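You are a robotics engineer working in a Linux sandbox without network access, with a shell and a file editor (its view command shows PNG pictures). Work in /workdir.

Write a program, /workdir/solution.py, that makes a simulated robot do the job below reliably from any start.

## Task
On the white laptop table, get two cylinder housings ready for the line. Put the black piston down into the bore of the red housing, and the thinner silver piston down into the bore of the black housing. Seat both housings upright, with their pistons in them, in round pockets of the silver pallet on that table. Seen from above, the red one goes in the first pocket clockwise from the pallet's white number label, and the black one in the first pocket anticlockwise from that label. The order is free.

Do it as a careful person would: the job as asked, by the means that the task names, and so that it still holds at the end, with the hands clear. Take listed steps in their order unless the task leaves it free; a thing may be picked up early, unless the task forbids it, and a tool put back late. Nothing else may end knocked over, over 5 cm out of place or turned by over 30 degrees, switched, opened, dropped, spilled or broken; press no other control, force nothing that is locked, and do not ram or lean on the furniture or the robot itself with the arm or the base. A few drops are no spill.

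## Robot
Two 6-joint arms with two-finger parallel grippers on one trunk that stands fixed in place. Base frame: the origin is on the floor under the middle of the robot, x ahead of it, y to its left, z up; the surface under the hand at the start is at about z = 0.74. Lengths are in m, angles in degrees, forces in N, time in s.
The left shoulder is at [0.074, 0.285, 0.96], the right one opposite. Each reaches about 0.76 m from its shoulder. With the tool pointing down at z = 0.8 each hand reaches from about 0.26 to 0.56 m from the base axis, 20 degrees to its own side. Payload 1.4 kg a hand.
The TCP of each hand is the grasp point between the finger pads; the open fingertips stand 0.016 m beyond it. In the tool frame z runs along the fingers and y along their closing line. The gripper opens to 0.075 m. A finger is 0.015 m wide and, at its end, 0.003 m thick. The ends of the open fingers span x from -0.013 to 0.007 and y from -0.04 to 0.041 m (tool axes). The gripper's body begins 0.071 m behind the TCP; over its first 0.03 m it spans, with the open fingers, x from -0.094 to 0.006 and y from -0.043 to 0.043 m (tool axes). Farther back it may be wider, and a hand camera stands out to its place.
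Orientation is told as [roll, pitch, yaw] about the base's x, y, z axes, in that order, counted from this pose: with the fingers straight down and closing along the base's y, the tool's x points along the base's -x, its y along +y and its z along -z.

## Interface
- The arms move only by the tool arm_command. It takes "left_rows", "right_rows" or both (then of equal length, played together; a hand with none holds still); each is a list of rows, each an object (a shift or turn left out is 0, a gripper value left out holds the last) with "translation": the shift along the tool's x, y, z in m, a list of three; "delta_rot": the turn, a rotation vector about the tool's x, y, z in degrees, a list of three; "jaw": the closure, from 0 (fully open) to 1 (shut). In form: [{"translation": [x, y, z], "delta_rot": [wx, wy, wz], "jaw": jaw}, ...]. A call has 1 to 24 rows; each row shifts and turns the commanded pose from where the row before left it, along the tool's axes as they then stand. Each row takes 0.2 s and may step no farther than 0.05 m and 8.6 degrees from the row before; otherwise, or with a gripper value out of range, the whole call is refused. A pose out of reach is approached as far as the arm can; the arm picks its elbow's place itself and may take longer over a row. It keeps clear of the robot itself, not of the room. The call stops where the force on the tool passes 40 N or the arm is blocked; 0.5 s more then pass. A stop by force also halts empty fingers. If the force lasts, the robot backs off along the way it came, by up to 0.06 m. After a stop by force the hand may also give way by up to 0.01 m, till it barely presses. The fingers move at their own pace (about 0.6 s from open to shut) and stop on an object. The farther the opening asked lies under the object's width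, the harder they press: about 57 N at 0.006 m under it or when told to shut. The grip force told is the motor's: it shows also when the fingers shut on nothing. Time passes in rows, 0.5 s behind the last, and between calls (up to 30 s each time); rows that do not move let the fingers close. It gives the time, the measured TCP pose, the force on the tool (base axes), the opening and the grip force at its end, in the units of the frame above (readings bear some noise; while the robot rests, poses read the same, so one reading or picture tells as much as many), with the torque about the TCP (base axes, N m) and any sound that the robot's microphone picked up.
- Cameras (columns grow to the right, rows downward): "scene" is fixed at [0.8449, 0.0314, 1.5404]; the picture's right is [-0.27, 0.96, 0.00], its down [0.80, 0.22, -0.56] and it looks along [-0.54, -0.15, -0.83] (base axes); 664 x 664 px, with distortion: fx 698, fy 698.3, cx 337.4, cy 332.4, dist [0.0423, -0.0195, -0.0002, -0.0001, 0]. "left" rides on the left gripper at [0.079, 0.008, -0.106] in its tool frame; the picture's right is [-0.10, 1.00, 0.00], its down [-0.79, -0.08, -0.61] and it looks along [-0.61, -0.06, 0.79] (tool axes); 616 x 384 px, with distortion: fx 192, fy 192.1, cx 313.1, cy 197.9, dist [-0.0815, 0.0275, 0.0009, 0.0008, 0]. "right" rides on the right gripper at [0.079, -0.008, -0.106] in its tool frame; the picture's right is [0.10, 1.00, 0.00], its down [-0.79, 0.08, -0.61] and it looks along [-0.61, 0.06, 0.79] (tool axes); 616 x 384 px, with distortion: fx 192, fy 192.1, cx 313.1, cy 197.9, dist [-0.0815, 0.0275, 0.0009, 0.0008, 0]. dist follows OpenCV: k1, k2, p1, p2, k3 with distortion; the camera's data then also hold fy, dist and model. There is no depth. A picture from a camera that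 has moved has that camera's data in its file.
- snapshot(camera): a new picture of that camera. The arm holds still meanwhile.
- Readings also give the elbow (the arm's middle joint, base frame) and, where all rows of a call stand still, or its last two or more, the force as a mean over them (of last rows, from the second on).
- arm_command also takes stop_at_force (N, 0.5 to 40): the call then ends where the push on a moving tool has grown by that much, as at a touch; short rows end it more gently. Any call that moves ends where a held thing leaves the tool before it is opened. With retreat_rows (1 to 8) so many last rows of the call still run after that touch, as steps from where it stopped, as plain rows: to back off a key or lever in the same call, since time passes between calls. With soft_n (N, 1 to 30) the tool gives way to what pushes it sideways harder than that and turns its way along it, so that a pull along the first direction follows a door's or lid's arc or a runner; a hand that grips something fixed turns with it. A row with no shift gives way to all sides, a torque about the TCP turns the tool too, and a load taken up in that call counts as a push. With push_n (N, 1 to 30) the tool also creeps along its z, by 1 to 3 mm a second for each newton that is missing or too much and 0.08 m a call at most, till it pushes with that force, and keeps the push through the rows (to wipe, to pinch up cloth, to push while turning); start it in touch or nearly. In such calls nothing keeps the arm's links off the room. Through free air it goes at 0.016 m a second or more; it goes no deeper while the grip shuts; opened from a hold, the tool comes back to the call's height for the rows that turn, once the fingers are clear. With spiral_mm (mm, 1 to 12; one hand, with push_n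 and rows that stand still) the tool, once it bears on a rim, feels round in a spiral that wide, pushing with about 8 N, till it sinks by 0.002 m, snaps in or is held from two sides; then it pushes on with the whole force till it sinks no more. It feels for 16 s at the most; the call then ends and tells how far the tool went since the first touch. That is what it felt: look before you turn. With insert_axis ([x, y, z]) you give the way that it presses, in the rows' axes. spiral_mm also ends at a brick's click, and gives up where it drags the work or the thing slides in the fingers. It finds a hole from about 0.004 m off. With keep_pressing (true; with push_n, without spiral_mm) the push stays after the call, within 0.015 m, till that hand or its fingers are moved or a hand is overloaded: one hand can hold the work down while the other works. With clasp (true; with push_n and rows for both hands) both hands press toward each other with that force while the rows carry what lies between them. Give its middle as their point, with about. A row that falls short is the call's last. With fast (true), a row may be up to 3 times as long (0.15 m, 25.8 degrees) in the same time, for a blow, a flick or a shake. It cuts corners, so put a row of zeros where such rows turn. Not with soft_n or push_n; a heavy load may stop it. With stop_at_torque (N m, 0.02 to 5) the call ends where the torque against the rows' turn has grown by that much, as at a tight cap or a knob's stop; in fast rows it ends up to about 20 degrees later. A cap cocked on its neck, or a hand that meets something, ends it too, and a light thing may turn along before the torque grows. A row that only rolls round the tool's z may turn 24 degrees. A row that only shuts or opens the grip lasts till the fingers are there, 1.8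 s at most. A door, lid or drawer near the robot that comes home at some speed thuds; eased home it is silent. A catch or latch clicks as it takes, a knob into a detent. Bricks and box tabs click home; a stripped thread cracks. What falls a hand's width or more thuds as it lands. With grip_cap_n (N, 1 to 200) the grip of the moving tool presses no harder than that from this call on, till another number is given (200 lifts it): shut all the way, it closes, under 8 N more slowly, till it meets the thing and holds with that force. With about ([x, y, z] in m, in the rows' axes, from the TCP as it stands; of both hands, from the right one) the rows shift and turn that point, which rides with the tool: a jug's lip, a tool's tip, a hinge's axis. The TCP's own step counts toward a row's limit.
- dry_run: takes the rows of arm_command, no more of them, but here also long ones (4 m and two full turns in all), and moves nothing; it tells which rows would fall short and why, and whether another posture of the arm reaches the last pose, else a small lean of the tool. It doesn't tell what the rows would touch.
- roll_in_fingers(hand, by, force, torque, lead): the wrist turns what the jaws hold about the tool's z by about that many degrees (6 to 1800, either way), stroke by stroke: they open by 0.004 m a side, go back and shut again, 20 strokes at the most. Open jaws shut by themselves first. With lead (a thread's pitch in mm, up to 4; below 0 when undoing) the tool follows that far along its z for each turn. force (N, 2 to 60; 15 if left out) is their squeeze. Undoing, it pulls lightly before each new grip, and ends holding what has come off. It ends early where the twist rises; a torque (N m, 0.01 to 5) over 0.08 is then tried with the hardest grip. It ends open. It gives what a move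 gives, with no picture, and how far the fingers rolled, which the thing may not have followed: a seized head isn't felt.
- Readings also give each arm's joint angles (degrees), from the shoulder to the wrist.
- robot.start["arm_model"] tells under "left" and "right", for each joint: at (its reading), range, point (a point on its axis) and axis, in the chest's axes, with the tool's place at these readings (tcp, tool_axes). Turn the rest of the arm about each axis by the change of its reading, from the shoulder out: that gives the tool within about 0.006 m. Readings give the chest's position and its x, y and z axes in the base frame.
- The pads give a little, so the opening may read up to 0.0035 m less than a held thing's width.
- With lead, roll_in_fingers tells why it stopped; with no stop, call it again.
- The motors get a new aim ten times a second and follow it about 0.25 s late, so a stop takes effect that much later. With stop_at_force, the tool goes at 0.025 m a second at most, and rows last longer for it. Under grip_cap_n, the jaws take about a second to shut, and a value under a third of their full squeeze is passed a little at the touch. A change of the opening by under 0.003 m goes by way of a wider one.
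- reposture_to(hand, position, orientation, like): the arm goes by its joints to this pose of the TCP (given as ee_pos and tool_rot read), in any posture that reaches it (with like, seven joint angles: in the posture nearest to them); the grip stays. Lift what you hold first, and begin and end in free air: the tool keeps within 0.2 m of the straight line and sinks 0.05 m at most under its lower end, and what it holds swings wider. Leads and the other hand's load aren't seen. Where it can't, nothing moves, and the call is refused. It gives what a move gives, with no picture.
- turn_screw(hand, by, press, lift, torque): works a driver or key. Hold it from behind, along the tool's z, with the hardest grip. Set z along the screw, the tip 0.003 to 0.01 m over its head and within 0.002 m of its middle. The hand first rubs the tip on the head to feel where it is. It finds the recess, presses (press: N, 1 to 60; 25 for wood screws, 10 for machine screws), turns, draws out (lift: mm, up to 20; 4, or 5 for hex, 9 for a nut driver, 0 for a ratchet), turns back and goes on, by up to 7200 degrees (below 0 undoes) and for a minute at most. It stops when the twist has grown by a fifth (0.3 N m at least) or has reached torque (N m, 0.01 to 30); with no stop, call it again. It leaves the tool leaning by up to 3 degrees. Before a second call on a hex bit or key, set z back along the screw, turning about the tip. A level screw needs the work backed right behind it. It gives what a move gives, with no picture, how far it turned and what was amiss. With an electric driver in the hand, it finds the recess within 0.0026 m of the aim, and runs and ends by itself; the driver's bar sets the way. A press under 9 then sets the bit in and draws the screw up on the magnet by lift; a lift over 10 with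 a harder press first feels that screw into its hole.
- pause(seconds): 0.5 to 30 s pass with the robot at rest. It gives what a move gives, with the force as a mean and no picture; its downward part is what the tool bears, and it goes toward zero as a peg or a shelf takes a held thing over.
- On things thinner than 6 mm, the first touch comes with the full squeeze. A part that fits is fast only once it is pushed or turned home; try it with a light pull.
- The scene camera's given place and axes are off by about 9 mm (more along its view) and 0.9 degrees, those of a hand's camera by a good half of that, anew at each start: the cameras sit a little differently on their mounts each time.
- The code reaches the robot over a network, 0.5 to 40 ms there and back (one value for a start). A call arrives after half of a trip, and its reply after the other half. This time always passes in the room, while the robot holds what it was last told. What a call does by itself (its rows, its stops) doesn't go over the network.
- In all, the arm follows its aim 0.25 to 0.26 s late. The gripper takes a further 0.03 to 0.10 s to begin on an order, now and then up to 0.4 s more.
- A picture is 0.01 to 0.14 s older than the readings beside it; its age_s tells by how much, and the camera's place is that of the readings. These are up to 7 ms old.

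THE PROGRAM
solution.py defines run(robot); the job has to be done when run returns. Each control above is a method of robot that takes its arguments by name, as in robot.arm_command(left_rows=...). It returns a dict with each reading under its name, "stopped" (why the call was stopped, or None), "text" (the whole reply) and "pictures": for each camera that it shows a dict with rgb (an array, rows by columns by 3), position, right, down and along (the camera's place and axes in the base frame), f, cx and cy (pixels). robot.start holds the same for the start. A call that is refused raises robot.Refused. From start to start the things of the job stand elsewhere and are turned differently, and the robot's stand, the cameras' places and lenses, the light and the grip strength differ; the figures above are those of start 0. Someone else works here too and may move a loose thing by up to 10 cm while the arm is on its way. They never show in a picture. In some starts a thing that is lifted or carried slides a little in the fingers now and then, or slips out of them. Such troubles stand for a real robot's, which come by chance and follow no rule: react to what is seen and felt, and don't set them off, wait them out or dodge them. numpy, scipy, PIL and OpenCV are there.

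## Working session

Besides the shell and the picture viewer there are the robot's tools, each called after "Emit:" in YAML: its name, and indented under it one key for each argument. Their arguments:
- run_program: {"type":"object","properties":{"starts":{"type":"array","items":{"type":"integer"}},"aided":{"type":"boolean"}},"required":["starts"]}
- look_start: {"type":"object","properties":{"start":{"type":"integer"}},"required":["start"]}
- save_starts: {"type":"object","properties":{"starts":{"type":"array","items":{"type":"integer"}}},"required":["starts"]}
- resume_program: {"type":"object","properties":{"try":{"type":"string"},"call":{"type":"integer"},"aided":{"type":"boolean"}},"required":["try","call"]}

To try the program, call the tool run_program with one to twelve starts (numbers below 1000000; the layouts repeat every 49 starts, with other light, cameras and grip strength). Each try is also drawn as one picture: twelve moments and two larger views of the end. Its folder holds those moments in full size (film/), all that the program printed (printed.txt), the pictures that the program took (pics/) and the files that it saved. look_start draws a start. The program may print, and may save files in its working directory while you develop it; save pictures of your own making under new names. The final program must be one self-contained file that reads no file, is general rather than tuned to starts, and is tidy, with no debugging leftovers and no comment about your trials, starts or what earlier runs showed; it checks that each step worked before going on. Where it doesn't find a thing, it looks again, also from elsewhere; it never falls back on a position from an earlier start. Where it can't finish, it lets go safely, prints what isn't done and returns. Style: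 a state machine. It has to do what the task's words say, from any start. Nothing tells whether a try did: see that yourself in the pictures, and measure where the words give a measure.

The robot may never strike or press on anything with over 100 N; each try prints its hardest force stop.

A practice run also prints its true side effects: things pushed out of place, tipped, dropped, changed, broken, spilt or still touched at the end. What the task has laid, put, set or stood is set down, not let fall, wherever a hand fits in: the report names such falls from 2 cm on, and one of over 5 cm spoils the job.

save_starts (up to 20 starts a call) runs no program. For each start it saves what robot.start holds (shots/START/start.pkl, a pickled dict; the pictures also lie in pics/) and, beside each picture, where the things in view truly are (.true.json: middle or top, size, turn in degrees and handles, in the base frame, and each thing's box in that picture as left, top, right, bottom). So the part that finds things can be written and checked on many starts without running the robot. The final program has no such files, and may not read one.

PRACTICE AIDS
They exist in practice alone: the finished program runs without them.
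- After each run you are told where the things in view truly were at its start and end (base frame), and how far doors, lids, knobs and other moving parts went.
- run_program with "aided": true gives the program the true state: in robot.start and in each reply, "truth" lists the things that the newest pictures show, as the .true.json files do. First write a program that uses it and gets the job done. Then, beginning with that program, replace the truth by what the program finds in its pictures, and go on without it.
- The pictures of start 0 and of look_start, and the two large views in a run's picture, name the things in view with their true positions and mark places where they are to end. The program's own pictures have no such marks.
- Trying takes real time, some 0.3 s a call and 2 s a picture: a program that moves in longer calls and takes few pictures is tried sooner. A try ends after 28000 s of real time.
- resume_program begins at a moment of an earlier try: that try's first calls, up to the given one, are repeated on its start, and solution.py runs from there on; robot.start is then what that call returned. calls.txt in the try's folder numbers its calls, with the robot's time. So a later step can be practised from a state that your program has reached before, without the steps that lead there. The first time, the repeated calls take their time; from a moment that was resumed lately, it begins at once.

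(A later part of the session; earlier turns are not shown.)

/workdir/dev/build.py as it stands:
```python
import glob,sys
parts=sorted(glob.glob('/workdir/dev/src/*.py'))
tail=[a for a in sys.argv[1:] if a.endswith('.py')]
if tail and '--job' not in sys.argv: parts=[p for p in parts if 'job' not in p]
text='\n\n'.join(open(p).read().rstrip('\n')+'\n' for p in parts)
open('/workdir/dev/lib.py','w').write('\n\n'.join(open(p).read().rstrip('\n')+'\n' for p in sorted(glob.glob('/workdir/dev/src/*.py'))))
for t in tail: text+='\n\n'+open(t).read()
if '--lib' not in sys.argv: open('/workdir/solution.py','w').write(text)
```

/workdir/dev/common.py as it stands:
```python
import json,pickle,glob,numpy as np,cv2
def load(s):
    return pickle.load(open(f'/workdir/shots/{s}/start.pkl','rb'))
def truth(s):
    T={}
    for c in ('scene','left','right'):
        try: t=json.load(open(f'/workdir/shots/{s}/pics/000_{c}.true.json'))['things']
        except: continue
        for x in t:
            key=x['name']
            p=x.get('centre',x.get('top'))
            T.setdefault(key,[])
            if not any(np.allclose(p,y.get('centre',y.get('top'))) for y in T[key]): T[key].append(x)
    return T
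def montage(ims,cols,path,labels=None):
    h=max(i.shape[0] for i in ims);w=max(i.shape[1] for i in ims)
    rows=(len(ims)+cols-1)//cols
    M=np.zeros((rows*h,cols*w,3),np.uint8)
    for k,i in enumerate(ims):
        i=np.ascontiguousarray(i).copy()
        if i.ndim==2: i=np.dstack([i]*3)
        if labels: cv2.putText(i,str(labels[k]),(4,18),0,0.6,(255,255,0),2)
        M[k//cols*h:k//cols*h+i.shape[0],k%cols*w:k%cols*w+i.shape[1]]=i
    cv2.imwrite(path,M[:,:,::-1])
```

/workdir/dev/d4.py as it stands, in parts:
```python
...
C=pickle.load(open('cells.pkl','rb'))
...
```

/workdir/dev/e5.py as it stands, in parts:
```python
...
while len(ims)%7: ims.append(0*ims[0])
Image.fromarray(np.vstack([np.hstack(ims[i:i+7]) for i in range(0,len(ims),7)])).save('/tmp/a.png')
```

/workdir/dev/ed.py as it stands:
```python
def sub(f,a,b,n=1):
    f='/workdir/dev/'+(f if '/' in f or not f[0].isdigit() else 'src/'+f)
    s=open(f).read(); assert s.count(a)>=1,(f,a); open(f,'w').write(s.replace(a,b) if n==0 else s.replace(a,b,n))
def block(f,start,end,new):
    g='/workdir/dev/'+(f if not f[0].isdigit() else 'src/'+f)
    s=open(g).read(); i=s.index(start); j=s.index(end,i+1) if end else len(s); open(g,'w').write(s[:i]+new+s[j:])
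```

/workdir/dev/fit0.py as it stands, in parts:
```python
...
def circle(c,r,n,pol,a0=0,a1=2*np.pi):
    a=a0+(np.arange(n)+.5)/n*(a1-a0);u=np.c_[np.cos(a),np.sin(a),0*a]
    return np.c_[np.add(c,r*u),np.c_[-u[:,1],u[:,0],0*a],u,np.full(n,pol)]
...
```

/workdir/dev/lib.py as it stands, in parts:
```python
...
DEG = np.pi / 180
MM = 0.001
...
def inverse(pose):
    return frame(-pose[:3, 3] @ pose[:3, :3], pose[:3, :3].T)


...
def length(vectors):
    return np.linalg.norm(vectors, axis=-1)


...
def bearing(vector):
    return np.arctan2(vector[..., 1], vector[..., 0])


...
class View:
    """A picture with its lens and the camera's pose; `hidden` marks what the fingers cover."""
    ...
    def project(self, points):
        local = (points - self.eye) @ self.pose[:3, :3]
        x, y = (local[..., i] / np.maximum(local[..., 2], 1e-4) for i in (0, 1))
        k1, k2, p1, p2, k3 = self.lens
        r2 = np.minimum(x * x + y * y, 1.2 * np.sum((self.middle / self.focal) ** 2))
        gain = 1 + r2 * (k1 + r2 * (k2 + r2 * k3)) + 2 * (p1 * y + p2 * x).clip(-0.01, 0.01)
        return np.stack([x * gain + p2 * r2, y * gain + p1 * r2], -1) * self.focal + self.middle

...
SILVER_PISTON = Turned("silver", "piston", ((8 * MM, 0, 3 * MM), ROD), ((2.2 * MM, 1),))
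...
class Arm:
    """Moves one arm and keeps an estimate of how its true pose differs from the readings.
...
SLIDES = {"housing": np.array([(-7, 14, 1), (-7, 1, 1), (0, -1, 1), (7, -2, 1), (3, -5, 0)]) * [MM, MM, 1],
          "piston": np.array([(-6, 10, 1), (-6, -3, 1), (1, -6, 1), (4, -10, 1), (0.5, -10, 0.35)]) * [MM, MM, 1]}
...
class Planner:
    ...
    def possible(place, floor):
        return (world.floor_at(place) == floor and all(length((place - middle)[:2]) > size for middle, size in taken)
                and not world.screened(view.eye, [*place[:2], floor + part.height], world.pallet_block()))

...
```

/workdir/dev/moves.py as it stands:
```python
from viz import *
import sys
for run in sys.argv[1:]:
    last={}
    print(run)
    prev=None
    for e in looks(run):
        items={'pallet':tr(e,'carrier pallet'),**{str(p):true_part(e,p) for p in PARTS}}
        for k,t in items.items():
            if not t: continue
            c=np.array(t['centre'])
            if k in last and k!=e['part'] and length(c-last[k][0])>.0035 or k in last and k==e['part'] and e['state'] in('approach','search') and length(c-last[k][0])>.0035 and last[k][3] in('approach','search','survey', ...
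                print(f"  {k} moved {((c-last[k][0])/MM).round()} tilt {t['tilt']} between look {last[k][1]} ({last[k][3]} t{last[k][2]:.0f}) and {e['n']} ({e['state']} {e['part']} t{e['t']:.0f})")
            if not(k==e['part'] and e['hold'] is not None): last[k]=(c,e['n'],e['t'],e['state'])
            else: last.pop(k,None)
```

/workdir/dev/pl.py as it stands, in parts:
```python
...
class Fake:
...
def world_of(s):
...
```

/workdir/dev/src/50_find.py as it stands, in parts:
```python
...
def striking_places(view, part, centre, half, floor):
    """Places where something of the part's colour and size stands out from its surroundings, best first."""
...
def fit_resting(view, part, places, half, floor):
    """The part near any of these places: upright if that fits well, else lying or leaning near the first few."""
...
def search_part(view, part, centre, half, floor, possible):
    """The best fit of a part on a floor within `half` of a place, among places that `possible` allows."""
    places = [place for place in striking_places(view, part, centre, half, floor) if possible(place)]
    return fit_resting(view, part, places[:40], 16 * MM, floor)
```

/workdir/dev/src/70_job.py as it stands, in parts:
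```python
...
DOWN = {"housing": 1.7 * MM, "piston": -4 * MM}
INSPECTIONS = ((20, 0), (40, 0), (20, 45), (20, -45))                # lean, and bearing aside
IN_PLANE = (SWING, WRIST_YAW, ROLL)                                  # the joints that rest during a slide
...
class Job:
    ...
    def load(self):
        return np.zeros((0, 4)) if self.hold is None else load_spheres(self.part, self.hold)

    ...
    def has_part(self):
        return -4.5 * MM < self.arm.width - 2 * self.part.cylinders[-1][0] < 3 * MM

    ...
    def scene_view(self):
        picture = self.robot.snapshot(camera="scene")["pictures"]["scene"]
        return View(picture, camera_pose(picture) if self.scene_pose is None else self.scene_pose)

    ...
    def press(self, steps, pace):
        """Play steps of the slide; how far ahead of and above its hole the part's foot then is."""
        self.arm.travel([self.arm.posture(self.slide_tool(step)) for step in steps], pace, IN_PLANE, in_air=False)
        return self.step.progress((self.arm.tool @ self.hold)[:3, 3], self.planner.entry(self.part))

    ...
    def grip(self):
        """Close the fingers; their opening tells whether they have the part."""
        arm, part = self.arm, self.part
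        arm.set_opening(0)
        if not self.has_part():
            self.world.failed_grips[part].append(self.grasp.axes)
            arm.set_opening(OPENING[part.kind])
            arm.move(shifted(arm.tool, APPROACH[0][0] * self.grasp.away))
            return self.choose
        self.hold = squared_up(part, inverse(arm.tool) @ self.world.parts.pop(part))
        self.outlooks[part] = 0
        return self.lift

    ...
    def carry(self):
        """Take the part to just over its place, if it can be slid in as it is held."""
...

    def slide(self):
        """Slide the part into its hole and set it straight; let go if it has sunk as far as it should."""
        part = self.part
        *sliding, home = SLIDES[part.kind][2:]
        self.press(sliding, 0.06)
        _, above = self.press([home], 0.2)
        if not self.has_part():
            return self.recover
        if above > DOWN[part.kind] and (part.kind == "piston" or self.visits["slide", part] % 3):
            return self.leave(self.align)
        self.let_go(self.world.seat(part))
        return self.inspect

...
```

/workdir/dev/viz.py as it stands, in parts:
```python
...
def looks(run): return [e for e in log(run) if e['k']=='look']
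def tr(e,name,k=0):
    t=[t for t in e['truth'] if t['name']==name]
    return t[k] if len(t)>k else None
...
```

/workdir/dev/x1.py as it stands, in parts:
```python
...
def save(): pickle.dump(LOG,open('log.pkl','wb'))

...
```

Emit:
run_program:
  starts: [0,2,26,35,1,12]
  aided: true

```text
start 0: the program ran to its end; ended at 226 s after 131 calls; force stops 0; side effects: none; picture: runs/014_start0/film.png
truly, at the start (base frame, m): large piston middle [0.654, -0.234, 0.752], turned -20.0 degrees; housing red top [0.497, -0.279, 0.743], turned -120.0 degrees; small piston middle [0.449, -0.339, 0.752], turned -133.0 degrees; housing black top [0.462, -0.214, 0.743], turned -99.0 degrees; large-bore housing middle [0.497, -0.279, 0.752], turned -130.0 degrees; fourth pocket of pallet 04 top [0.367, -0.044, 0.777], turned -20.0 degrees; small-bore housing middle [0.462, -0.214, 0.752], turned -5.0 degrees; second pocket of pallet 04 top [0.405, 0.061, 0.777], turned -20.0 degrees; carrier pallet middle [0.354, 0.021, 0.76], turned -20.0 degrees; network plug tab middle [0.308, -0.285, 0.765], turned to -0.0 degrees (shut 0.0, open 18.0); network plug middle [0.309, -0.285, 0.754], turned -137.0 degrees; laptop middle [0.192, -0.448, 0.752], turned -137.0 degrees; network lead middle [0.479, -0.116, 0.745]; large-bore housing middle [0.481, -0.41, 0.752], turned 135.0 degrees; laptop lid middle [0.323, -0.588, 0.869], turned to 125.1 degrees (shut 0.0, open 135.0)
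truly, at the end (base frame, m): large piston middle [0.366, -0.044, 0.792], turned 9.0 degrees; housing red top [0.366, -0.044, 0.78], turned -83.0 degrees; small piston middle [0.405, 0.061, 0.792], turned -88.0 degrees; housing black top [0.405, 0.061, 0.78], turned -64.0 degrees; large-bore housing middle [0.366, -0.044, 0.789], turned -93.0 degrees; fourth pocket of pallet 04 top [0.367, -0.044, 0.777], turned -20.0 degrees; small-bore housing middle [0.405, 0.061, 0.789], turned 30.0 degrees; second pocket of pallet 04 top [0.405, 0.061, 0.777], turned -20.0 degrees; laptop lid middle [0.323, -0.588, 0.869], turned to 125.1 degrees (shut 0.0, open 135.0); laptop middle [0.192, -0.448, 0.752], turned -137.0 degrees; network plug tab middle [0.308, -0.285, 0.765], turned to -0.0 degrees (shut 0.0, open 18.0); network plug middle [0.309, -0.285, 0.754], turned -137.0 degrees; large-bore housing middle [0.481, -0.41, 0.752], turned 135.0 degrees
truly, parts that move: network plug tab turns from 0 (shut) to 18 (open) degrees: -0 at the start, -0 to -0 on the way, -0 at the end; laptop lid turns from 0 (shut) to 135 (open) degrees: 125.1 at the start, 125.1 to 125.1 on the way, 125.1 at the end; air pressure knob turns from 0 (shut) to 240 (open) degrees: 180 at the start, 180 to 180 on the way, 180 at the end
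Done: both housings are in their pockets, each with its piston.

start 2: the program ran to its end; ended at 225 s after 132 calls; force stops 0; side effects: none; picture: runs/014_start2/film.png
truly, at the start (base frame, m): large piston middle [0.548, -0.223, 0.752], turned -164.0 degrees; housing red top [0.595, -0.26, 0.743], turned -135.0 degrees; small piston middle [0.577, -0.308, 0.752], turned -83.0 degrees; housing black top [0.474, -0.179, 0.743], turned 41.0 degrees; large-bore housing middle [0.595, -0.26, 0.752], turned -145.0 degrees; fourth pocket of pallet 04 top [0.374, -0.008, 0.777], turned 136.0 degrees; small-bore housing middle [0.474, -0.179, 0.752], turned 135.0 degrees; second pocket of pallet 04 top [0.296, -0.088, 0.777], turned 136.0 degrees; network plug tab middle [0.344, -0.25, 0.765], turned to -0.0 degrees (shut 0.0, open 18.0); network plug middle [0.344, -0.25, 0.754], turned -137.0 degrees; carrier pallet middle [0.359, -0.072, 0.76], turned 136.0 degrees; laptop middle [0.228, -0.413, 0.752], turned -137.0 degrees; laptop lid middle [0.358, -0.553, 0.869], turned to 125.1 degrees (shut 0.0, open 135.0); large-bore housing middle [0.516, -0.375, 0.752], turned 135.0 degrees; network lead middle [0.514, -0.081, 0.745]
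truly, at the end (base frame, m): large piston middle [0.374, -0.009, 0.792], turned -140.0 degrees; housing red top [0.374, -0.009, 0.78], turned -96.0 degrees; small piston middle [0.296, -0.088, 0.792], turned -24.0 degrees; housing black top [0.296, -0.089, 0.78], turned 65.0 degrees; large-bore housing middle [0.374, -0.009, 0.789], turned -106.0 degrees; fourth pocket of pallet 04 top [0.374, -0.008, 0.777], turned 136.0 degrees; small-bore housing middle [0.296, -0.089, 0.789], turned 159.0 degrees; second pocket of pallet 04 top [0.297, -0.088, 0.777], turned 136.0 degrees; laptop lid middle [0.358, -0.553, 0.869], turned to 125.1 degrees (shut 0.0, open 135.0); laptop middle [0.228, -0.413, 0.752], turned -137.0 degrees; network plug tab middle [0.344, -0.25, 0.765], turned to -0.0 degrees (shut 0.0, open 18.0); network plug middle [0.344, -0.25, 0.754], turned -137.0 degrees
truly, parts that move: network plug tab turns from 0 (shut) to 18 (open) degrees: -0 at the start, -0 to -0 on the way, -0 at the end; laptop lid turns from 0 (shut) to 135 (open) degrees: 125.1 at the start, 125.1 to 125.1 on the way, 125.1 at the end; air pressure knob turns from 0 (shut) to 240 (open) degrees: 180 at the start, 180 to 180 on the way, 180 at the end
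Done: both housings are in their pockets, each with its piston.

start 26: the program ran to its end; ended at 243 s after 144 calls; force stops 0; side effects: none; picture: runs/014_start26/film.png
truly, at the start (base frame, m): large piston middle [0.552, -0.148, 0.752], turned -54.0 degrees; housing red top [0.501, -0.161, 0.743], turned 58.0 degrees; small piston middle [0.542, -0.261, 0.752], turned 71.0 degrees; housing black top [0.464, -0.105, 0.743], turned -106.0 degrees; large-bore housing middle [0.501, -0.161, 0.752], turned 48.0 degrees; fourth pocket of pallet 04 top [0.366, 0.121, 0.777], turned 130.0 degrees; small-bore housing middle [0.464, -0.105, 0.752], turned -12.0 degrees; second pocket of pallet 04 top [0.281, 0.05, 0.777], turned 130.0 degrees; carrier pallet middle [0.345, 0.059, 0.76], turned 130.0 degrees; network plug tab middle [0.308, -0.215, 0.765], turned to -0.0 degrees (shut 0.0, open 18.0); network plug middle [0.309, -0.214, 0.754], turned -137.0 degrees; network lead middle [0.479, -0.046, 0.745]; laptop middle [0.192, -0.378, 0.752], turned -137.0 degrees; large-bore housing middle [0.481, -0.339, 0.752], turned 135.0 degrees; laptop lid middle [0.323, -0.518, 0.869], turned to 125.1 degrees (shut 0.0, open 135.0); air pressure knob middle [0.751, 0.126, 0.943], turned to 180.0 degrees (shut 0.0, open 240.0)
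truly, at the end (base frame, m): large piston middle [0.367, 0.122, 0.792], turned -31.0 degrees; housing red top [0.366, 0.122, 0.78], turned 95.0 degrees; small piston middle [0.281, 0.052, 0.792], turned 140.0 degrees; housing black top [0.281, 0.051, 0.78], turned -42.0 degrees; large-bore housing middle [0.366, 0.122, 0.789], turned 85.0 degrees; fourth pocket of pallet 04 top [0.366, 0.121, 0.777], turned 130.0 degrees; small-bore housing middle [0.281, 0.051, 0.789], turned 52.0 degrees; second pocket of pallet 04 top [0.281, 0.051, 0.777], turned 130.0 degrees; laptop lid middle [0.323, -0.518, 0.869], turned to 125.1 degrees (shut 0.0, open 135.0); laptop middle [0.192, -0.378, 0.752], turned -137.0 degrees; network plug tab middle [0.308, -0.215, 0.765], turned to -0.0 degrees (shut 0.0, open 18.0); network plug middle [0.309, -0.214, 0.754], turned -137.0 degrees; large-bore housing middle [0.481, -0.339, 0.752], turned 135.0 degrees
truly, parts that move: network plug tab turns from 0 (shut) to 18 (open) degrees: -0 at the start, -0 to -0 on the way, -0 at the end; laptop lid turns from 0 (shut) to 135 (open) degrees: 125.1 at the start, 125.1 to 125.1 on the way, 125.1 at the end; air pressure knob turns from 0 (shut) to 240 (open) degrees: 180 at the start, 180 to 180 on the way, 180 at the end
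Done: both housings are in their pockets, each with its piston.

start 35: the program ran to its end; ended at 300 s after 188 calls; force stops 0; side effects: none; picture: runs/014_start35/film.png
truly, at the start (base frame, m): large piston middle [0.612, -0.346, 0.752], turned -111.0 degrees; housing red top [0.557, -0.273, 0.743], turned -88.0 degrees; small piston middle [0.52, -0.32, 0.752], turned 149.0 degrees; housing black top [0.468, -0.226, 0.743], turned -126.0 degrees; large-bore housing middle [0.557, -0.273, 0.752], turned -98.0 degrees; fourth pocket of pallet 04 top [0.393, 0.02, 0.777], turned 174.0 degrees; small-bore housing middle [0.468, -0.226, 0.752], turned -32.0 degrees; second pocket of pallet 04 top [0.382, -0.091, 0.777], turned 174.0 degrees; network plug tab middle [0.379, -0.285, 0.765], turned to -0.0 degrees (shut 0.0, open 18.0); network plug middle [0.379, -0.285, 0.754], turned -137.0 degrees; laptop middle [0.263, -0.448, 0.752], turned -137.0 degrees; carrier pallet middle [0.421, -0.04, 0.76], turned 174.0 degrees; laptop lid middle [0.394, -0.588, 0.869], turned to 125.1 degrees (shut 0.0, open 135.0); large-bore housing middle [0.552, -0.41, 0.752], turned 135.0 degrees; network lead middle [0.549, -0.116, 0.745]
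truly, at the end (base frame, m): large piston middle [0.392, 0.018, 0.792], turned -62.0 degrees; housing red top [0.393, 0.019, 0.78], turned -47.0 degrees; small piston middle [0.382, -0.091, 0.792], turned -172.0 degrees; housing black top [0.382, -0.092, 0.78], turned -60.0 degrees; large-bore housing middle [0.393, 0.019, 0.789], turned -57.0 degrees; fourth pocket of pallet 04 top [0.394, 0.02, 0.777], turned 174.0 degrees; small-bore housing middle [0.382, -0.092, 0.789], turned 34.0 degrees; second pocket of pallet 04 top [0.382, -0.091, 0.777], turned 174.0 degrees; laptop lid middle [0.394, -0.588, 0.869], turned to 125.1 degrees (shut 0.0, open 135.0); laptop middle [0.263, -0.448, 0.752], turned -137.0 degrees; network plug tab middle [0.379, -0.285, 0.765], turned to -0.0 degrees (shut 0.0, open 18.0); network plug middle [0.379, -0.285, 0.754], turned -137.0 degrees
truly, parts that move: network plug tab turns from 0 (shut) to 18 (open) degrees: -0 at the start, -0 to -0 on the way, -0 at the end; laptop lid turns from 0 (shut) to 135 (open) degrees: 125.1 at the start, 125.1 to 125.1 on the way, 125.1 at the end; air pressure knob turns from 0 (shut) to 240 (open) degrees: 180 at the start, 180 to 180 on the way, 180 at the end
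the black housing is not seated
Done: both housings are in their pockets, each with its piston.

start 1: the program ran to its end; ended at 253 s after 155 calls; force stops 0; side effects: none; picture: runs/014_start1/film.png
truly, at the start (base frame, m): large piston middle [0.627, -0.066, 0.752], turned -148.0 degrees; housing red top [0.588, -0.229, 0.743], turned -25.0 degrees; small piston middle [0.471, -0.239, 0.752], turned -112.0 degrees; housing black top [0.425, -0.1, 0.752], turned 135.0 degrees; large-bore housing middle [0.588, -0.229, 0.752], turned -35.0 degrees; fourth pocket of pallet 04 top [0.393, 0.079, 0.777], turned 83.0 degrees; small-bore housing middle [0.429, -0.102, 0.761], turned -125.0 degrees; second pocket of pallet 04 top [0.283, 0.092, 0.777], turned 83.0 degrees; network plug tab middle [0.308, -0.215, 0.765], turned to -0.0 degrees (shut 0.0, open 18.0); network plug middle [0.309, -0.214, 0.754], turned -137.0 degrees; laptop middle [0.192, -0.378, 0.752], turned -137.0 degrees; large-bore housing middle [0.481, -0.339, 0.752], turned 135.0 degrees; laptop lid middle [0.323, -0.518, 0.869], turned to 125.1 degrees (shut 0.0, open 135.0); network lead middle [0.482, -0.05, 0.746]; carrier pallet middle [0.333, 0.052, 0.76], turned 83.0 degrees; emergency stop middle [0.537, 0.813, 0.87], slid to 0.0 (shut 0.0, open 0.007)
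truly, at the end (base frame, m): large piston middle [0.394, 0.079, 0.792], turned -127.0 degrees; housing red top [0.395, 0.079, 0.78], turned 58.0 degrees; small piston middle [0.285, 0.094, 0.792], turned -63.0 degrees; housing black top [0.284, 0.094, 0.78], turned -171.0 degrees; large-bore housing middle [0.395, 0.079, 0.789], turned 48.0 degrees; fourth pocket of pallet 04 top [0.395, 0.079, 0.777], turned 83.0 degrees; small-bore housing middle [0.284, 0.094, 0.789], turned -77.0 degrees; second pocket of pallet 04 top [0.284, 0.093, 0.777], turned 83.0 degrees; laptop lid middle [0.323, -0.518, 0.868], turned to 125.3 degrees (shut 0.0, open 135.0); laptop middle [0.192, -0.378, 0.752], turned -137.0 degrees; network plug tab middle [0.308, -0.215, 0.765], turned to -0.0 degrees (shut 0.0, open 18.0); network plug middle [0.309, -0.214, 0.754], turned -137.0 degrees; large-bore housing middle [0.481, -0.339, 0.752], turned 135.0 degrees
truly, parts that move: network plug tab turns from 0 (shut) to 18 (open) degrees: -0 at the start, -0 to -0 on the way, -0 at the end; laptop lid turns from 0 (shut) to 135 (open) degrees: 125.1 at the start, 125.1 to 125.3 on the way, 125.3 at the end; emergency stop slides from 0 (shut) to 7 (open) mm: 0 at the start, 0 to 0 on the way, 0 at the end; air shut-off valve turns from 0 (shut) to 90 (open) degrees: 90 at the start, 90 to 90 on the way, 90 at the end; main switch turns from 0 (shut) to 90 (open) degrees: 90 at the start, 90 to 90 on the way, 90 at the end; air pressure knob turns from 0 (shut) to 240 (open) degrees: 180 at the start, 180 to 180 on the way, 180 at the end
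the red housing is not seated
Done: both housings are in their pockets, each with its piston.

start 12: the program ran to its end; ended at 280 s after 150 calls; force stops 0; side effects: none; picture: runs/014_start12/film.png
truly, at the start (base frame, m): large piston middle [0.648, -0.264, 0.752], turned 23.0 degrees; housing red top [0.574, -0.338, 0.743], turned 12.0 degrees; small piston middle [0.561, -0.239, 0.752], turned 180.0 degrees; housing black top [0.459, -0.113, 0.76], turned -149.0 degrees; large-bore housing middle [0.574, -0.338, 0.752], turned 2.0 degrees; fourth pocket of pallet 04 top [0.414, 0.03, 0.777], turned 135.0 degrees; small-bore housing middle [0.464, -0.121, 0.76], turned -149.0 degrees; second pocket of pallet 04 top [0.335, -0.048, 0.777], turned 135.0 degrees; network plug tab middle [0.379, -0.285, 0.765], turned to -0.0 degrees (shut 0.0, open 18.0); carrier pallet middle [0.398, -0.033, 0.76], turned 135.0 degrees; network plug middle [0.379, -0.285, 0.754], turned -137.0 degrees; laptop middle [0.263, -0.448, 0.752], turned -137.0 degrees; laptop lid middle [0.394, -0.588, 0.869], turned to 125.1 degrees (shut 0.0, open 135.0); large-bore housing middle [0.552, -0.41, 0.752], turned 135.0 degrees; network lead middle [0.549, -0.116, 0.745]
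truly, at the end (base frame, m): large piston middle [0.418, 0.035, 0.792], turned 71.0 degrees; housing red top [0.418, 0.035, 0.78], turned 63.0 degrees; small piston middle [0.338, -0.041, 0.792], turned -135.0 degrees; housing black top [0.338, -0.042, 0.78], turned -48.0 degrees; large-bore housing middle [0.418, 0.035, 0.789], turned 53.0 degrees; fourth pocket of pallet 04 top [0.419, 0.035, 0.777], turned 133.0 degrees; small-bore housing middle [0.338, -0.042, 0.789], turned 46.0 degrees; second pocket of pallet 04 top [0.338, -0.041, 0.777], turned 133.0 degrees; laptop lid middle [0.394, -0.588, 0.869], turned to 125.2 degrees (shut 0.0, open 135.0); laptop middle [0.263, -0.448, 0.752], turned -137.0 degrees; network plug tab middle [0.379, -0.285, 0.765], turned to -0.0 degrees (shut 0.0, open 18.0); network plug middle [0.379, -0.285, 0.754], turned -137.0 degrees
truly, parts that move: network plug tab turns from 0 (shut) to 18 (open) degrees: -0 at the start, -0 to -0 on the way, -0 at the end; laptop lid turns from 0 (shut) to 135 (open) degrees: 125.1 at the start, 125.1 to 125.2 on the way, 125.2 at the end; air pressure knob turns from 0 (shut) to 240 (open) degrees: 180 at the start, 180 to 180 on the way, 180 at the end
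Done: both housings are in their pockets, each with its piston.
```

```bash
cd /workdir/dev; git init -q . 2>/dev/null; mkdir -p bak; cp -r src bak/src_014
cat > slides.sh <<'E'
#!/bin/bash
# one line per insertion
for r in "$@"; do echo "== $r"; awk '
/^ *[0-9.]+ c[0-9]+ land/ {if(l)print l; l=$4" "substr($5,1,1)" e"; s=$0; sub(/.*q\[/,"",s); split(s,q," "); l=l q[3]}
/slide cost/ {s=$0; sub(/.*tilt/,"t",s); sub(/droop.*/,"",s); sub(/off/,"",s); l=l" "s}
/pressed to/ {s=$0; sub(/.*pressed to /,"",s); sub(/\] \[.*/,"]",s); l=l">"s}
/^    seating/ {if(l){s=$0; sub(/ *seating/," S",s); l=l s}}
/^    piston/ {if(l){s=$0; sub(/ *piston/," P",s); gsub(/array|TRUE.*/,"",s); l=l s}}
/^ *[0-9.]+ c[0-9]+ (choose|align)/ {if(l)print l; l=""}
END{if(l)print l}' /workdir/runs/$r/log.txt | sed -E 's/ +/ /g; s/\[ /[/g; s/ \]/]/g; s/TRUE //g; s/\. / /g; s/\.\]/]/g'; done
E
bash slides.sh 014_start{0,2,26,35,1,12}
```

```text
== 014_start0
black h e50 t 8 [-5.4 -0.1 16.4] >[-6.5 -0.6 2.3]>[2.3 -0.5 1.8]>[2.3 -0.9 -0.7] S 0.43 [1 0 12] t0
red h e71 t 8 [-7.6 -0.4 13.8] >[-7.6 -0.5 0.8]>[2.4 0.3 0.7]>[3.1 0.4 -3.1] S 0.56 [1 1 12] t0
silver p e60 t 20 [-3.1 0 11.3] >[-4.1 0.6 -1.4]>[2.5 1.2 -8.9]>[2.3 1.5 -11.2] S 0.60 [0 0 12] t0 P True (([0 , 0.5, 1]), 12.8) 
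black p e101 t 20 [-7.5 -0 10] >[-6 0.7 -1.3]>[6.2 1 -6.9]>[1.9 0.9 -8.9] S 0.82 [-1 0 12] t0 P True (([-1., -1., 0]), 10.6) 
== 014_start2
red h e86 t 8 [-3.1 -0.1 13.6] >[-7.9 -0.4 1.5]>[2.6 -1 0.6]>[2.9 -1.3 -1.2] S 0.60 [0 1 12] t0
black h e97 t 8 [-6.8 0.1 15.6] >[-6.6 -0.2 3.6]>[1.9 -0.3 3.8]>[2.6 -0.6 0.5] S 0.50 [1 0 12] t0
black p e76 t 12 [-5.2 -0.7 9.4] >[-4.6 -0.2 -0.8]>[7.1 0.4 -8.1]>[2.1 1.2 -11] S 0.67 [0 -1 12] t0 P True (([0.5, 1 , -1]), 10.7) 
silver p e109 t 20 [-6.2 -0.1 9.5] >[-7.5 -0.1 -0.9]>[4.3 0.2 -7.9]>[1.4 1.1 -9] S 0.37 [-1 -1 12] t0 P True (([0.5, 0.5, 1]), 12.8) 
== 014_start26
red h e61 t 8 [-6.2 0 11.9] >[-5.7 0.6 0.9]>[9.6 -0 3.5]>[10 -0.8 1.8]
red h e61 t 8 [-5.7 0.3 15.6] >[-7.3 0.2 1.9]>[3.7 -0.8 0.9]>[4.2 -1.1 -0.5] S 0.60 [1 0 12] t0
black h e66 t 8 [-8.6 -0.3 14.5] >[-6.5 -0.6 2.9]>[1.1 -0.5 3.1]>[1.5 -1.5 0.1] S 0.51 [1 1 12] t0
black p e60 t 20 [-4.9 2 9.6] >[-5.5 2 -1.4]>[3.6 1.6 -8.3]>[0.3 0.4 -11.8] S 0.69 [0 1 12] t0 P True (([1., 1., -1]), 11.8) 
silver p e94 t 20 [-4 -0.1 12] >[-4.3 0.4 -0.4]>[4.8 0.3 -7.9]>[1.5 -0.1 -9.9] S 0.37 [0 0 12] t0 P True (([0., 0., 1]), 12.8) 
== 014_start35
red h e60 t 8 [-8.1 0.3 14.8] >[-6.5 0.7 2.5]>[4.1 1 2.3]>[3.8 1.2 -0.2] S 0.68 [0 0 12] t0
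black h e70 t 8 [-4.9 -0.3 13.6] >[-7.7 -0.4 3.1]>[-0.6 -0.5 2.7]>[0.8 -0.6 2.1]
black h e68 t 8 [-5.1 -0.4 12.5] >[-6.7 -1.2 4.5]>[-2.2 -1.7 4.8]>[-1.4 -2 3.9]
black h e70 t 8 [-7 -1 13.1] >[-7.5 -1 3.5]>[1 -0.5 3.8]>[1.7 -0.6 2.6] S -0.63 [0 0 15] t6 S -0.59 [0 0 15] t6
black h e83 t 8 [-7.1 0.2 11.2] >[-6.7 0.1 2.2]>[4.7 -0.3 0.7]>[5.8 0.3 -1.3] S 0.61 [0 1 12] t0
black p e71 t 20 [-7.9 -0.1 10.6] >[-5.6 1.2 -1.1]>[4.4 1.1 -10.2]>[1.5 1.8 -11.1] S 0.81 [-1 -1 12] t0 P True (([1., 1., -2]), 11.6) 
silver p e101 t 20 [-5.7 -0.1 9.9] >[-7.9 0.3 -0.8]>[2.7 -0.1 -9]>[1.1 0.1 -10.1] S 0.71 [0 -1 12] t0 P True (([0 , 0.5, 1]), 12.8) 
== 014_start1
red h e82 t -8 [6.8 0.3 14.7] >[7.2 1.1 2]>[2.8 1.4 1.9]>[0.4 1.8 1.2] S -0.49 [0 0 15] t6 S -0.52 [0 0 15] t6
red h e59 t 8 [-10 0.9 10.4] >[-7.2 1.2 1.2]>[3.7 1.6 1.3]>[2.8 2.6 -0.4] S 0.57 [1 1 12] t0
black h e66 t 8 [-2.3 0 15] >[-5.4 0.1 2]>[2.7 -0.1 4.8]>[1.7 -0.4 -1.1] S 0.36 [1 1 12] t0
black p e62 t 20 [-8.6 -0.3 9.2] >[-5.6 -0.4 -0.5]>[5.3 0.4 -10.9]>[0.8 -0.5 -12.5] S 0.61 [1 1 12] t0 P True (([0., 1., -1]), 12.3) 
silver p e76 t 20 [-3.4 -0.3 9.8] >[-8 -0.5 -1.8]>[2.5 0.2 -9.5]>[0.2 0.4 -10.5] S 0.42 [0 1 12] t0 P True (([-0.5, -0.5, 2]), 12.8) 
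== 014_start12
red h e79 t -8 [7.2 0 12.5] >[6.5 1.2 0.7]>[2.4 1.9 1.2]>[-0.2 2.3 1.2] S 0.64 [0 0 12] t0
black h e132 t 8 [-4.2 0.1 15.6] >[-2.7 0.9 3.3]>[5.1 3.5 2.9]>[6.8 5.6 1.1] S 0.65 [0 0 12] t0
black p e62 t 20 [-5.7 -0.3 10.3] >[-6.4 -1.3 -1.4]>[4.6 -1.3 -5.5]>[0.6 -1.1 -8.7] S 0.66 [-1 0 12] t0 P True (([0., 1., -1]), 12.1) 
silver p e101 t 20 [-5.8 0 9.3] >[-4.9 -0.2 -0.5]>[5 -0 -7]>[0.6 0.2 -9.2] S 0.58 [0 -1 12] t0 P True (([-0.5, 0 , 2]), 12.8) 
```

```bash
cd /workdir/dev; cat > lidm.py <<'E'
from viz import *
import sys
for run in sys.argv[1:]:
    last=None
    for e in looks(run):
        t=tr(e,'laptop lid')
        if t:
            if last and t['now']!=last[0]: print(run,'lid',last,'->',t['now'],e['n'],e['state'],e['part'],e['t'])
            last=(t['now'],e['n'],e['state'],e['t'])
E
OMP_NUM_THREADS=1 python lidm.py 014_start1 014_start12; OMP_NUM_THREADS=1 python moves.py 014_start{0,2,26,35,1,12} | cut -c1-150; grep -E "^ +[0-9.]+ c[0-9]+ " ../runs/014_start1/log.txt | sed -E 's/ +/ /g' | head -12;  tail -1 ../runs/014_start1/log.txt
```

```text
014_start1 lid (125.1, 0, 'survey', 4.5) -> 125.3 33 approach silver piston 212.4
014_start0
014_start2
014_start26
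014_start35
014_start1
014_start12
  pallet moved [4. 5. 0.] tilt 0 between look 21 (align t178) and 22 (inspect black housing t196)
  red housing moved [6. 5. 0.] tilt 0 between look 21 (align t178) and 22 (inspect black housing t196)
 0.0 c0 survey None r w75.1 q[12. 8. 95. 77. -0. 13.] cpu1
 4.5 c3 choose None r w75.1 q[-30. -25. 96. 70. -0. -1.] cpu30
 4.5 c3 calibrate red housing r w75.1 q[-30. -25. 96. 70. -0. -1.] cpu31
 51.0 c12 choose red housing r w75.1 q[ 57. 52. 58. 62. -1. -13.] cpu33
 51.0 c12 approach red housing r w75.1 q[ 57. 52. 58. 62. -1. -13.] cpu34
 64.0 c20 grip red housing r w58.1 q[ 7. 61. 62. 36. -1. 3.] cpu35
 66.8 c23 lift red housing r w39.0 q[ 7. 61. 62. 36. -1. 3.] cpu35
 68.4 c25 carry red housing r w39.0 q[ 7. 57. 57. 44. -1. 3.] cpu36
 73.2 c26 align red housing r w39.0 q[49. 44. 79. 32. -1. 3.] cpu36
 77.1 c31 land red housing r w39.0 q[49. 44. 82. 27. -1. 3.] cpu37
 78.6 c32 slide red housing r w39.0 q[50. 45. 82. 25. -1. 3.] cpu37
 85.4 c37 inspect red housing r w57.9 q[50. 49. 65. 45. -1. 3.] cpu37
 242.2 c153 finish red housing r w24.3 q[51. 50. 63. 44. -1.  4.] cpu65
```

```bash
cd /workdir/dev; python - <<'E'
from ed import *
f='70_job.py'
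block(f,"    def slide(self):","        if not self.has_part():\n            return self.recover\n        if above",'''    def slide(self):
        """Slide the part into its hole and set it straight; let go if it has sunk as far as it should."""
        part = self.part
        *sliding, home = SLIDES[part.kind][2:]
        for farther in np.outer([0, 4 * MM, 8 * MM], X):
            ahead, above = self.press(sliding[-1:] + farther if farther.any() else sliding, 0.06)
            if ahead > AT_FAR_WALL or above < DOWN["piston"]:
                break
        _, above = self.press([home + farther], 0.2)
''')
sub(f,"INSPECTIONS =","AT_FAR_WALL = 2 * MM\nINSPECTIONS =")
sub('50_find.py',"    places = [place for place in striking_places(view, part, centre, half, floor) if possible(place)]\n    return fit_resting(view, part, places[:40], 16 * MM, floor)","    places = filter(possible, striking_places(view, part, centre, half, floor))\n    return fit_resting(view, part, list(itertools.islice(places, 40)), 16 * MM, floor)")
E
python build.py --lib; cat > u1.py <<'E'
from pl import *
from PIL import Image
ims=[]
for s in (5,8,17,38,42,43,46,47,44,15,18,6,37,23,14):
    W=world_of(s);I=inverse(W.cell)
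    f=lambda p:(carry(I,p)[:2]/MM).round()
    print(s,'yaw',round(bearing(W.cell[:3,0])/DEG),'sp',f(W.parts[SILVER_PISTON][:3,3]),'R',f([.06,-.3,0]),'L',f([.06,.3,0]),'r',round(length(W.parts[SILVER_PISTON][:2,3]-[.06,-.3]),3),{str(p)[0]+p.kind[0]:tuple(f(x[:3,3]).astype(int).tolist()) for p,x in W.parts.items() if p!=SILVER_PISTON and length(x[:3,3]-W.parts[SILVER_PISTON][:3,3])<.13})
    if len(ims)<8:
        v=View(load(s)['pictures']['scene'],C[s][0]);c=v.project(W.parts[SILVER_PISTON][:3,3]);h=160
        im=cv2.warpAffine(v.rgb,np.float32([[1,0,-(c[0]-h)],[0,1,-(c[1]-h-30)]]),(2*h,2*h)).astype(np.uint8).copy()
        cv2.circle(im,(h,h+22),16,(255,255,0),1);cv2.putText(im,str(s),(3,18),0,.6,(255,0,0),2);ims.append(im)
Image.fromarray(np.vstack([np.hstack(ims[:4]),np.hstack(ims[4:])])).save('/tmp/a.png')
E
OMP_NUM_THREADS=1 python u1.py; cat r2.py | head -30
```

```text
5 yaw 43 sp [-31. -41.] R [-232.  366.] L [177. 804.] r 0.453 {'sh': (52, -50)}
8 yaw 43 sp [  15. -101.] R [-231.  316.] L [178. 755.] r 0.484 {'sh': (52, -50)}
17 yaw 43 sp [ -7. -55.] R [-231.  316.] L [178. 755.] r 0.434 {'sh': (52, -50)}
38 yaw 134 sp [-37. -59.] R [ 73. 845.] L [507. 431.] r 0.91 {}
42 yaw 43 sp [ -3. -63.] R [-280.  314.] L [129. 753.] r 0.468 {'bh': (113, -38), 'sh': (53, -50)}
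43 yaw 43 sp [-20. -78.] R [-232.  366.] L [177. 804.] r 0.492 {'sh': (52, -50)}
46 yaw 43 sp [-20. -80.] R [-232.  366.] L [177. 804.] r 0.493 {'sh': (52, -50)}
47 yaw 43 sp [-31. -77.] R [-228.  266.] L [181. 705.] r 0.395 {'sh': (53, -50)}
44 yaw 43 sp [ 50. -96.] R [-228.  266.] L [181. 705.] r 0.457 {'bp': (152, -50), 'sh': (53, -50)}
15 yaw 43 sp [  59. -109.] R [-280.  314.] L [129. 753.] r 0.543 {'sh': (53, -50)}
18 yaw 43 sp [33. -1.] R [-181.  317.] L [229. 756.] r 0.383 {'sh': (52, -50)}
6 yaw 43 sp [40.  5.] R [-181.  317.] L [229. 756.] r 0.382 {'bh': (61, 79), 'rh': (140, 50), 'sh': (52, -50)}
37 yaw 43 sp [53. -1.] R [-179.  268.] L [230. 706.] r 0.355 {'rh': (130, -49), 'sh': (52, -50)}
23 yaw 43 sp [47. 10.] R [-231.  316.] L [178. 755.] r 0.413 {'sh': (52, -50)}
14 yaw 43 sp [30. 59.] R [-232.  366.] L [177. 804.] r 0.404 {'sh': (52, -50)}
from viz import *
def room(T):
    lid=T['laptop lid'][0];a=np.array(lid['axis']);a[2]=0;a=unit(a)
    yaw=(T['laptop'][0]['yaw']+180)*DEG if 'laptop' in T else np.arctan2(a[1],a[0])
    R=turn(yaw*Z);return frame(np.r_[lid['pivot'][:2],0]+.185*R[:,0],R)
if __name__=='__main__':
  acc=[];th={}
  for s in range(60):
    T=truth(s)
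    if 'laptop lid' not in T or 'carrier pallet' not in T: print('no lid or pallet',s,'laptop lid' in T);continue
    Rm=room(T);p=load(s)['pictures']['scene'];v=View(p,camera_pose(p))
    t=T['carrier pallet'][0];P=frame([*t['centre'][:2],.781],turn(t['yaw']*DEG*Z))
    f=search_pallet(v,P[:3,3],.04);v.pose=shifted(v.pose,P[:3,3]-f.pose[:3,3])
    xs=np.arange(-.45,.75,.002);ys=np.arange(.55,-.6,-.002)
    pl=carry(Rm,np.stack(np.broadcast_arrays(xs,ys[:,None],.74),-1));px=v.project(pl)
    im=sample(v.rgb,px);im[~v.shows(px)]=np.nan;acc.append(im/np.nanmedian(im[250:350,250:350])*170)
    for k,x in T.items():
        for y in x: th.setdefault(k,[]).append(carry(inverse(Rm),y.get('centre',y.get('top'))))
    th.setdefault('robot',[]).append(carry(inverse(Rm),[0,0,0]))
  M=np.nan_to_num(np.nanmedian(acc,0)).clip(0,255).astype(np.uint8);M=cv2.resize(M,None,fx=2,fy=2)
  for k in range(-4,8): cv2.line(M,(450+k*100,0),(450+k*100,15),(255,255,0));cv2.putText(M,str(k*100),(450+k*100,28),0,.4,(255,255,0))
  for k in range(-5,6): cv2.line(M,(0,550-k*100),(15,550-k*100),(255,255,0));cv2.putText(M,str(k*100),(18,550-k*100),0,.4,(255,255,0))
  cv2.imwrite('/workdir/pics/m.png',M[:,:,::-1])
  for k,x in th.items(): x=np.array(x)*1000;print(k,len(x),x.min(0).round(),x.max(0).round())
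```

View /tmp/a.png

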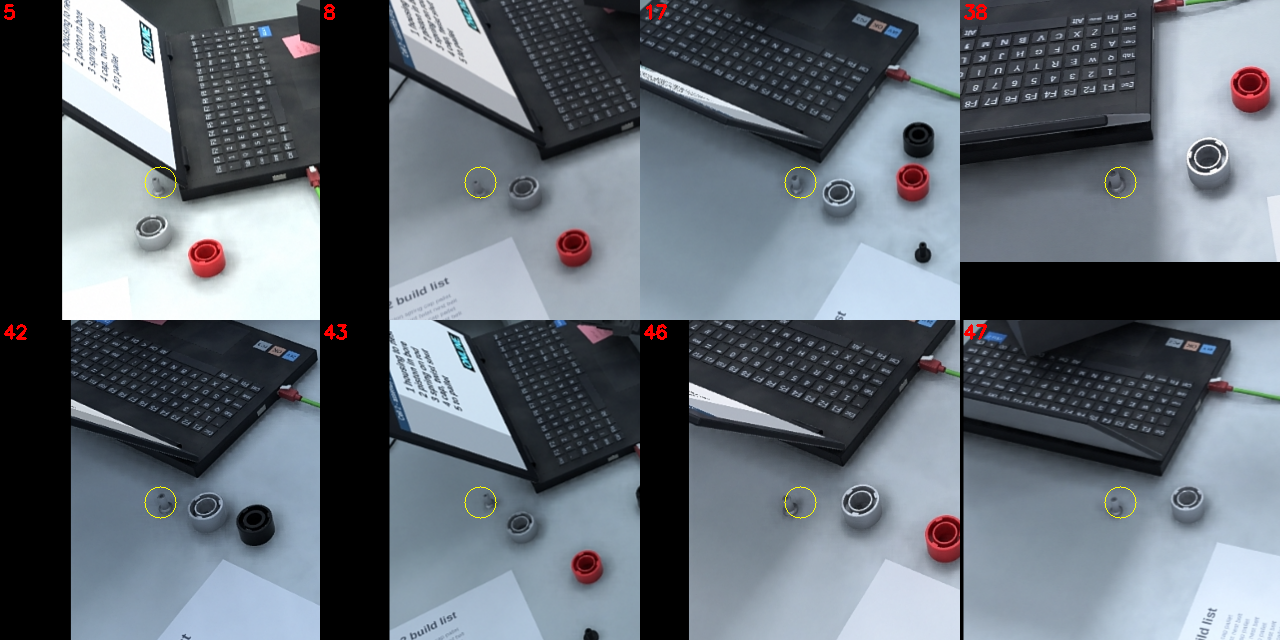

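```bash
cd /workdir/dev; cat g2.py; cat > u2.py <<'E'
from pl import *
from PIL import Image
T=truth(43)
for k in ('laptop','laptop lid'): print(T[k])
ims=[]
for s in (0,5,43,38):
    R=Fake(s);v=View(R.start['pictures']['scene'],C[s][0])
    best=None
    for side in ('right','left'):
        A=Arm(R,side);px=v.project(carry(A.tool,[0,0,-.07]));m=min(px.min(),(664-px).min())
        if best is None or m>best[0]: best=(m,A,px)
    m,A,c=best;h=130;z=600/(2*h)
    im=cv2.warpAffine(v.rgb,np.float32([[z,0,-(c[0]-h)*z],[0,z,-(c[1]-h)*z]]),(600,600),flags=cv2.INTER_CUBIC).clip(0,255)
    im=(255*(im/255)**.5).astype(np.uint8).copy();ims.append((m,im))
    print(s,m)
ims.sort(key=lambda x:-x[0])
Image.fromarray(np.hstack([x[1] for x in ims[:2]])).save('/tmp/a.png')
E
OMP_NUM_THREADS=1 python u2.py; ls ../runs/014_start12/film ../runs/014_start1/film
```

```text
from pl import *
from scipy.spatial.transform import Rotation as Ro
def gaps(P,post,opening,without):
    A=P.arm;links=link_frames(A.base,post)
    fingers = [(FINGER_SPHERES + [0, opening / 2, 0, 0]) * [1, side, 1, 1] for side in (-1, 1)]
    camera = np.r_[carry(A.mount, CAMERA_SPHERE[:3]), CAMERA_SPHERE[3]]
    forearm = [(x, 0, FOREARM[2], 0.04) for x in np.linspace(0, FOREARM[0], 5)]
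    wrist = [(0, 0, 0, 0.042)] + [(WRIST_LINK, 0, z, 0.036) for z in (0, 0.03, 0.058)]
    groups={'fing':(links[-1],np.vstack(fingers)),'body':(links[-1],HAND_SPHERES[:16]),'motor':(links[-1],HAND_SPHERES[16:]),'cam':(links[-1],camera[None]),'fore':(links[2],np.array(forearm)),'wrist':(links[3],np.array(wrist))}
    out={}
    for k,((o,ax),sp) in groups.items():
        c=o[:,None]+sp[:,:3]@ax.swapaxes(1,2)
        out[k]=np.array([(s.distance(c)-sp[:,3]).min(1) for s in [TABLE,*P.world.obstacles(without)]])
    return out
if __name__=='__main__':
  Rs=Ro.random(600000,random_state=0).as_matrix();Rs=Rs[Rs[:,2,2]<-.05]
  for s in (5,17,38,42,43,47):
    W=world_of(s);R=Fake(s);A=Arm(R,'left' if s==38 else 'right');P=Planner(A,W)
    for p in (RED_HOUSING,BLACK_HOUSING,BLACK_PISTON): W.parts[p]=W.seat(p)
    part=SILVER_PISTON;pose=W.parts[part]
    T=Grasp(0,Rs,4*MM,Z).tool(part,pose);q=solve_joints(A.base,T);ok=A.room(q)>0;q=q[ok];T=T[ok]
    if not len(q): print(s,'unreachable');continue
    G=gaps(P,q,.02,[part]);m=np.min([g.min(0)+(.006 if k=='fing' else 0) for k,g in G.items()],0);sk=np.abs(np.arcsin(T[:,2,1]))/DEG
    print(s,len(q))
    for lim in (8,15,25,35,45,60):
        i=np.argmax(np.where(sk<lim,m,-9));z=T[i,:3,2]@W.cell[:3,:3];x=T[i,:3,0]@W.cell[:3,:3]
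        print('  skew<',lim,f'{sk[i]:.0f} gap {m[i]/MM:.0f} tilt {np.arccos(-z[2])/DEG:.0f} toward {bearing(z)/DEG:.0f} x',x.round(1),'q',(q[i]/DEG).round(),{k:(int(g[:,i].argmin()),int(g[:,i].min()/MM)) for k,g in G.items() if g[:,i].min()<m[i]+.008})
[{'name': 'laptop', 'centre': [0.263, -0.448, 0.752], 'size': [0.37, 0.262, 0.024], 'yaw': -137.0, 'tilt': 0, 'foot_top_z': [0.74, 0.764], 'box': [82, 192, 299, 367]}]
[{'name': 'laptop lid', 'centre': [0.394, -0.588, 0.869], 'handles': [[0.441, -0.639, 0.968]], 'moves': 'turns', 'axis': [0.73, 0.68, 0.0], 'pivot': [0.344, -0.535, 0.769], 'now': 125.1, 'shut_open': [0.0, 135.0], 'box': [-3, 167, 150, 357]}]
0 154.86168777503576
5 148.98171857828447
43 171.29265618145223
38 118.43759576139223
../runs/014_start1/film:
00_0s.png
01_35s.png
02_58s.png
03_68s.png
04_87s.png
05_102s.png
06_123s.png
07_145s.png
08_172s.png
09_193s.png
10_228s.png
11_253s.png

../runs/014_start12/film:
00_0s.png
01_7s.png
02_51s.png
03_63s.png
04_80s.png
05_95s.png
06_113s.png
07_157s.png
08_186s.png
09_218s.png
10_257s.png
11_280s.png
```

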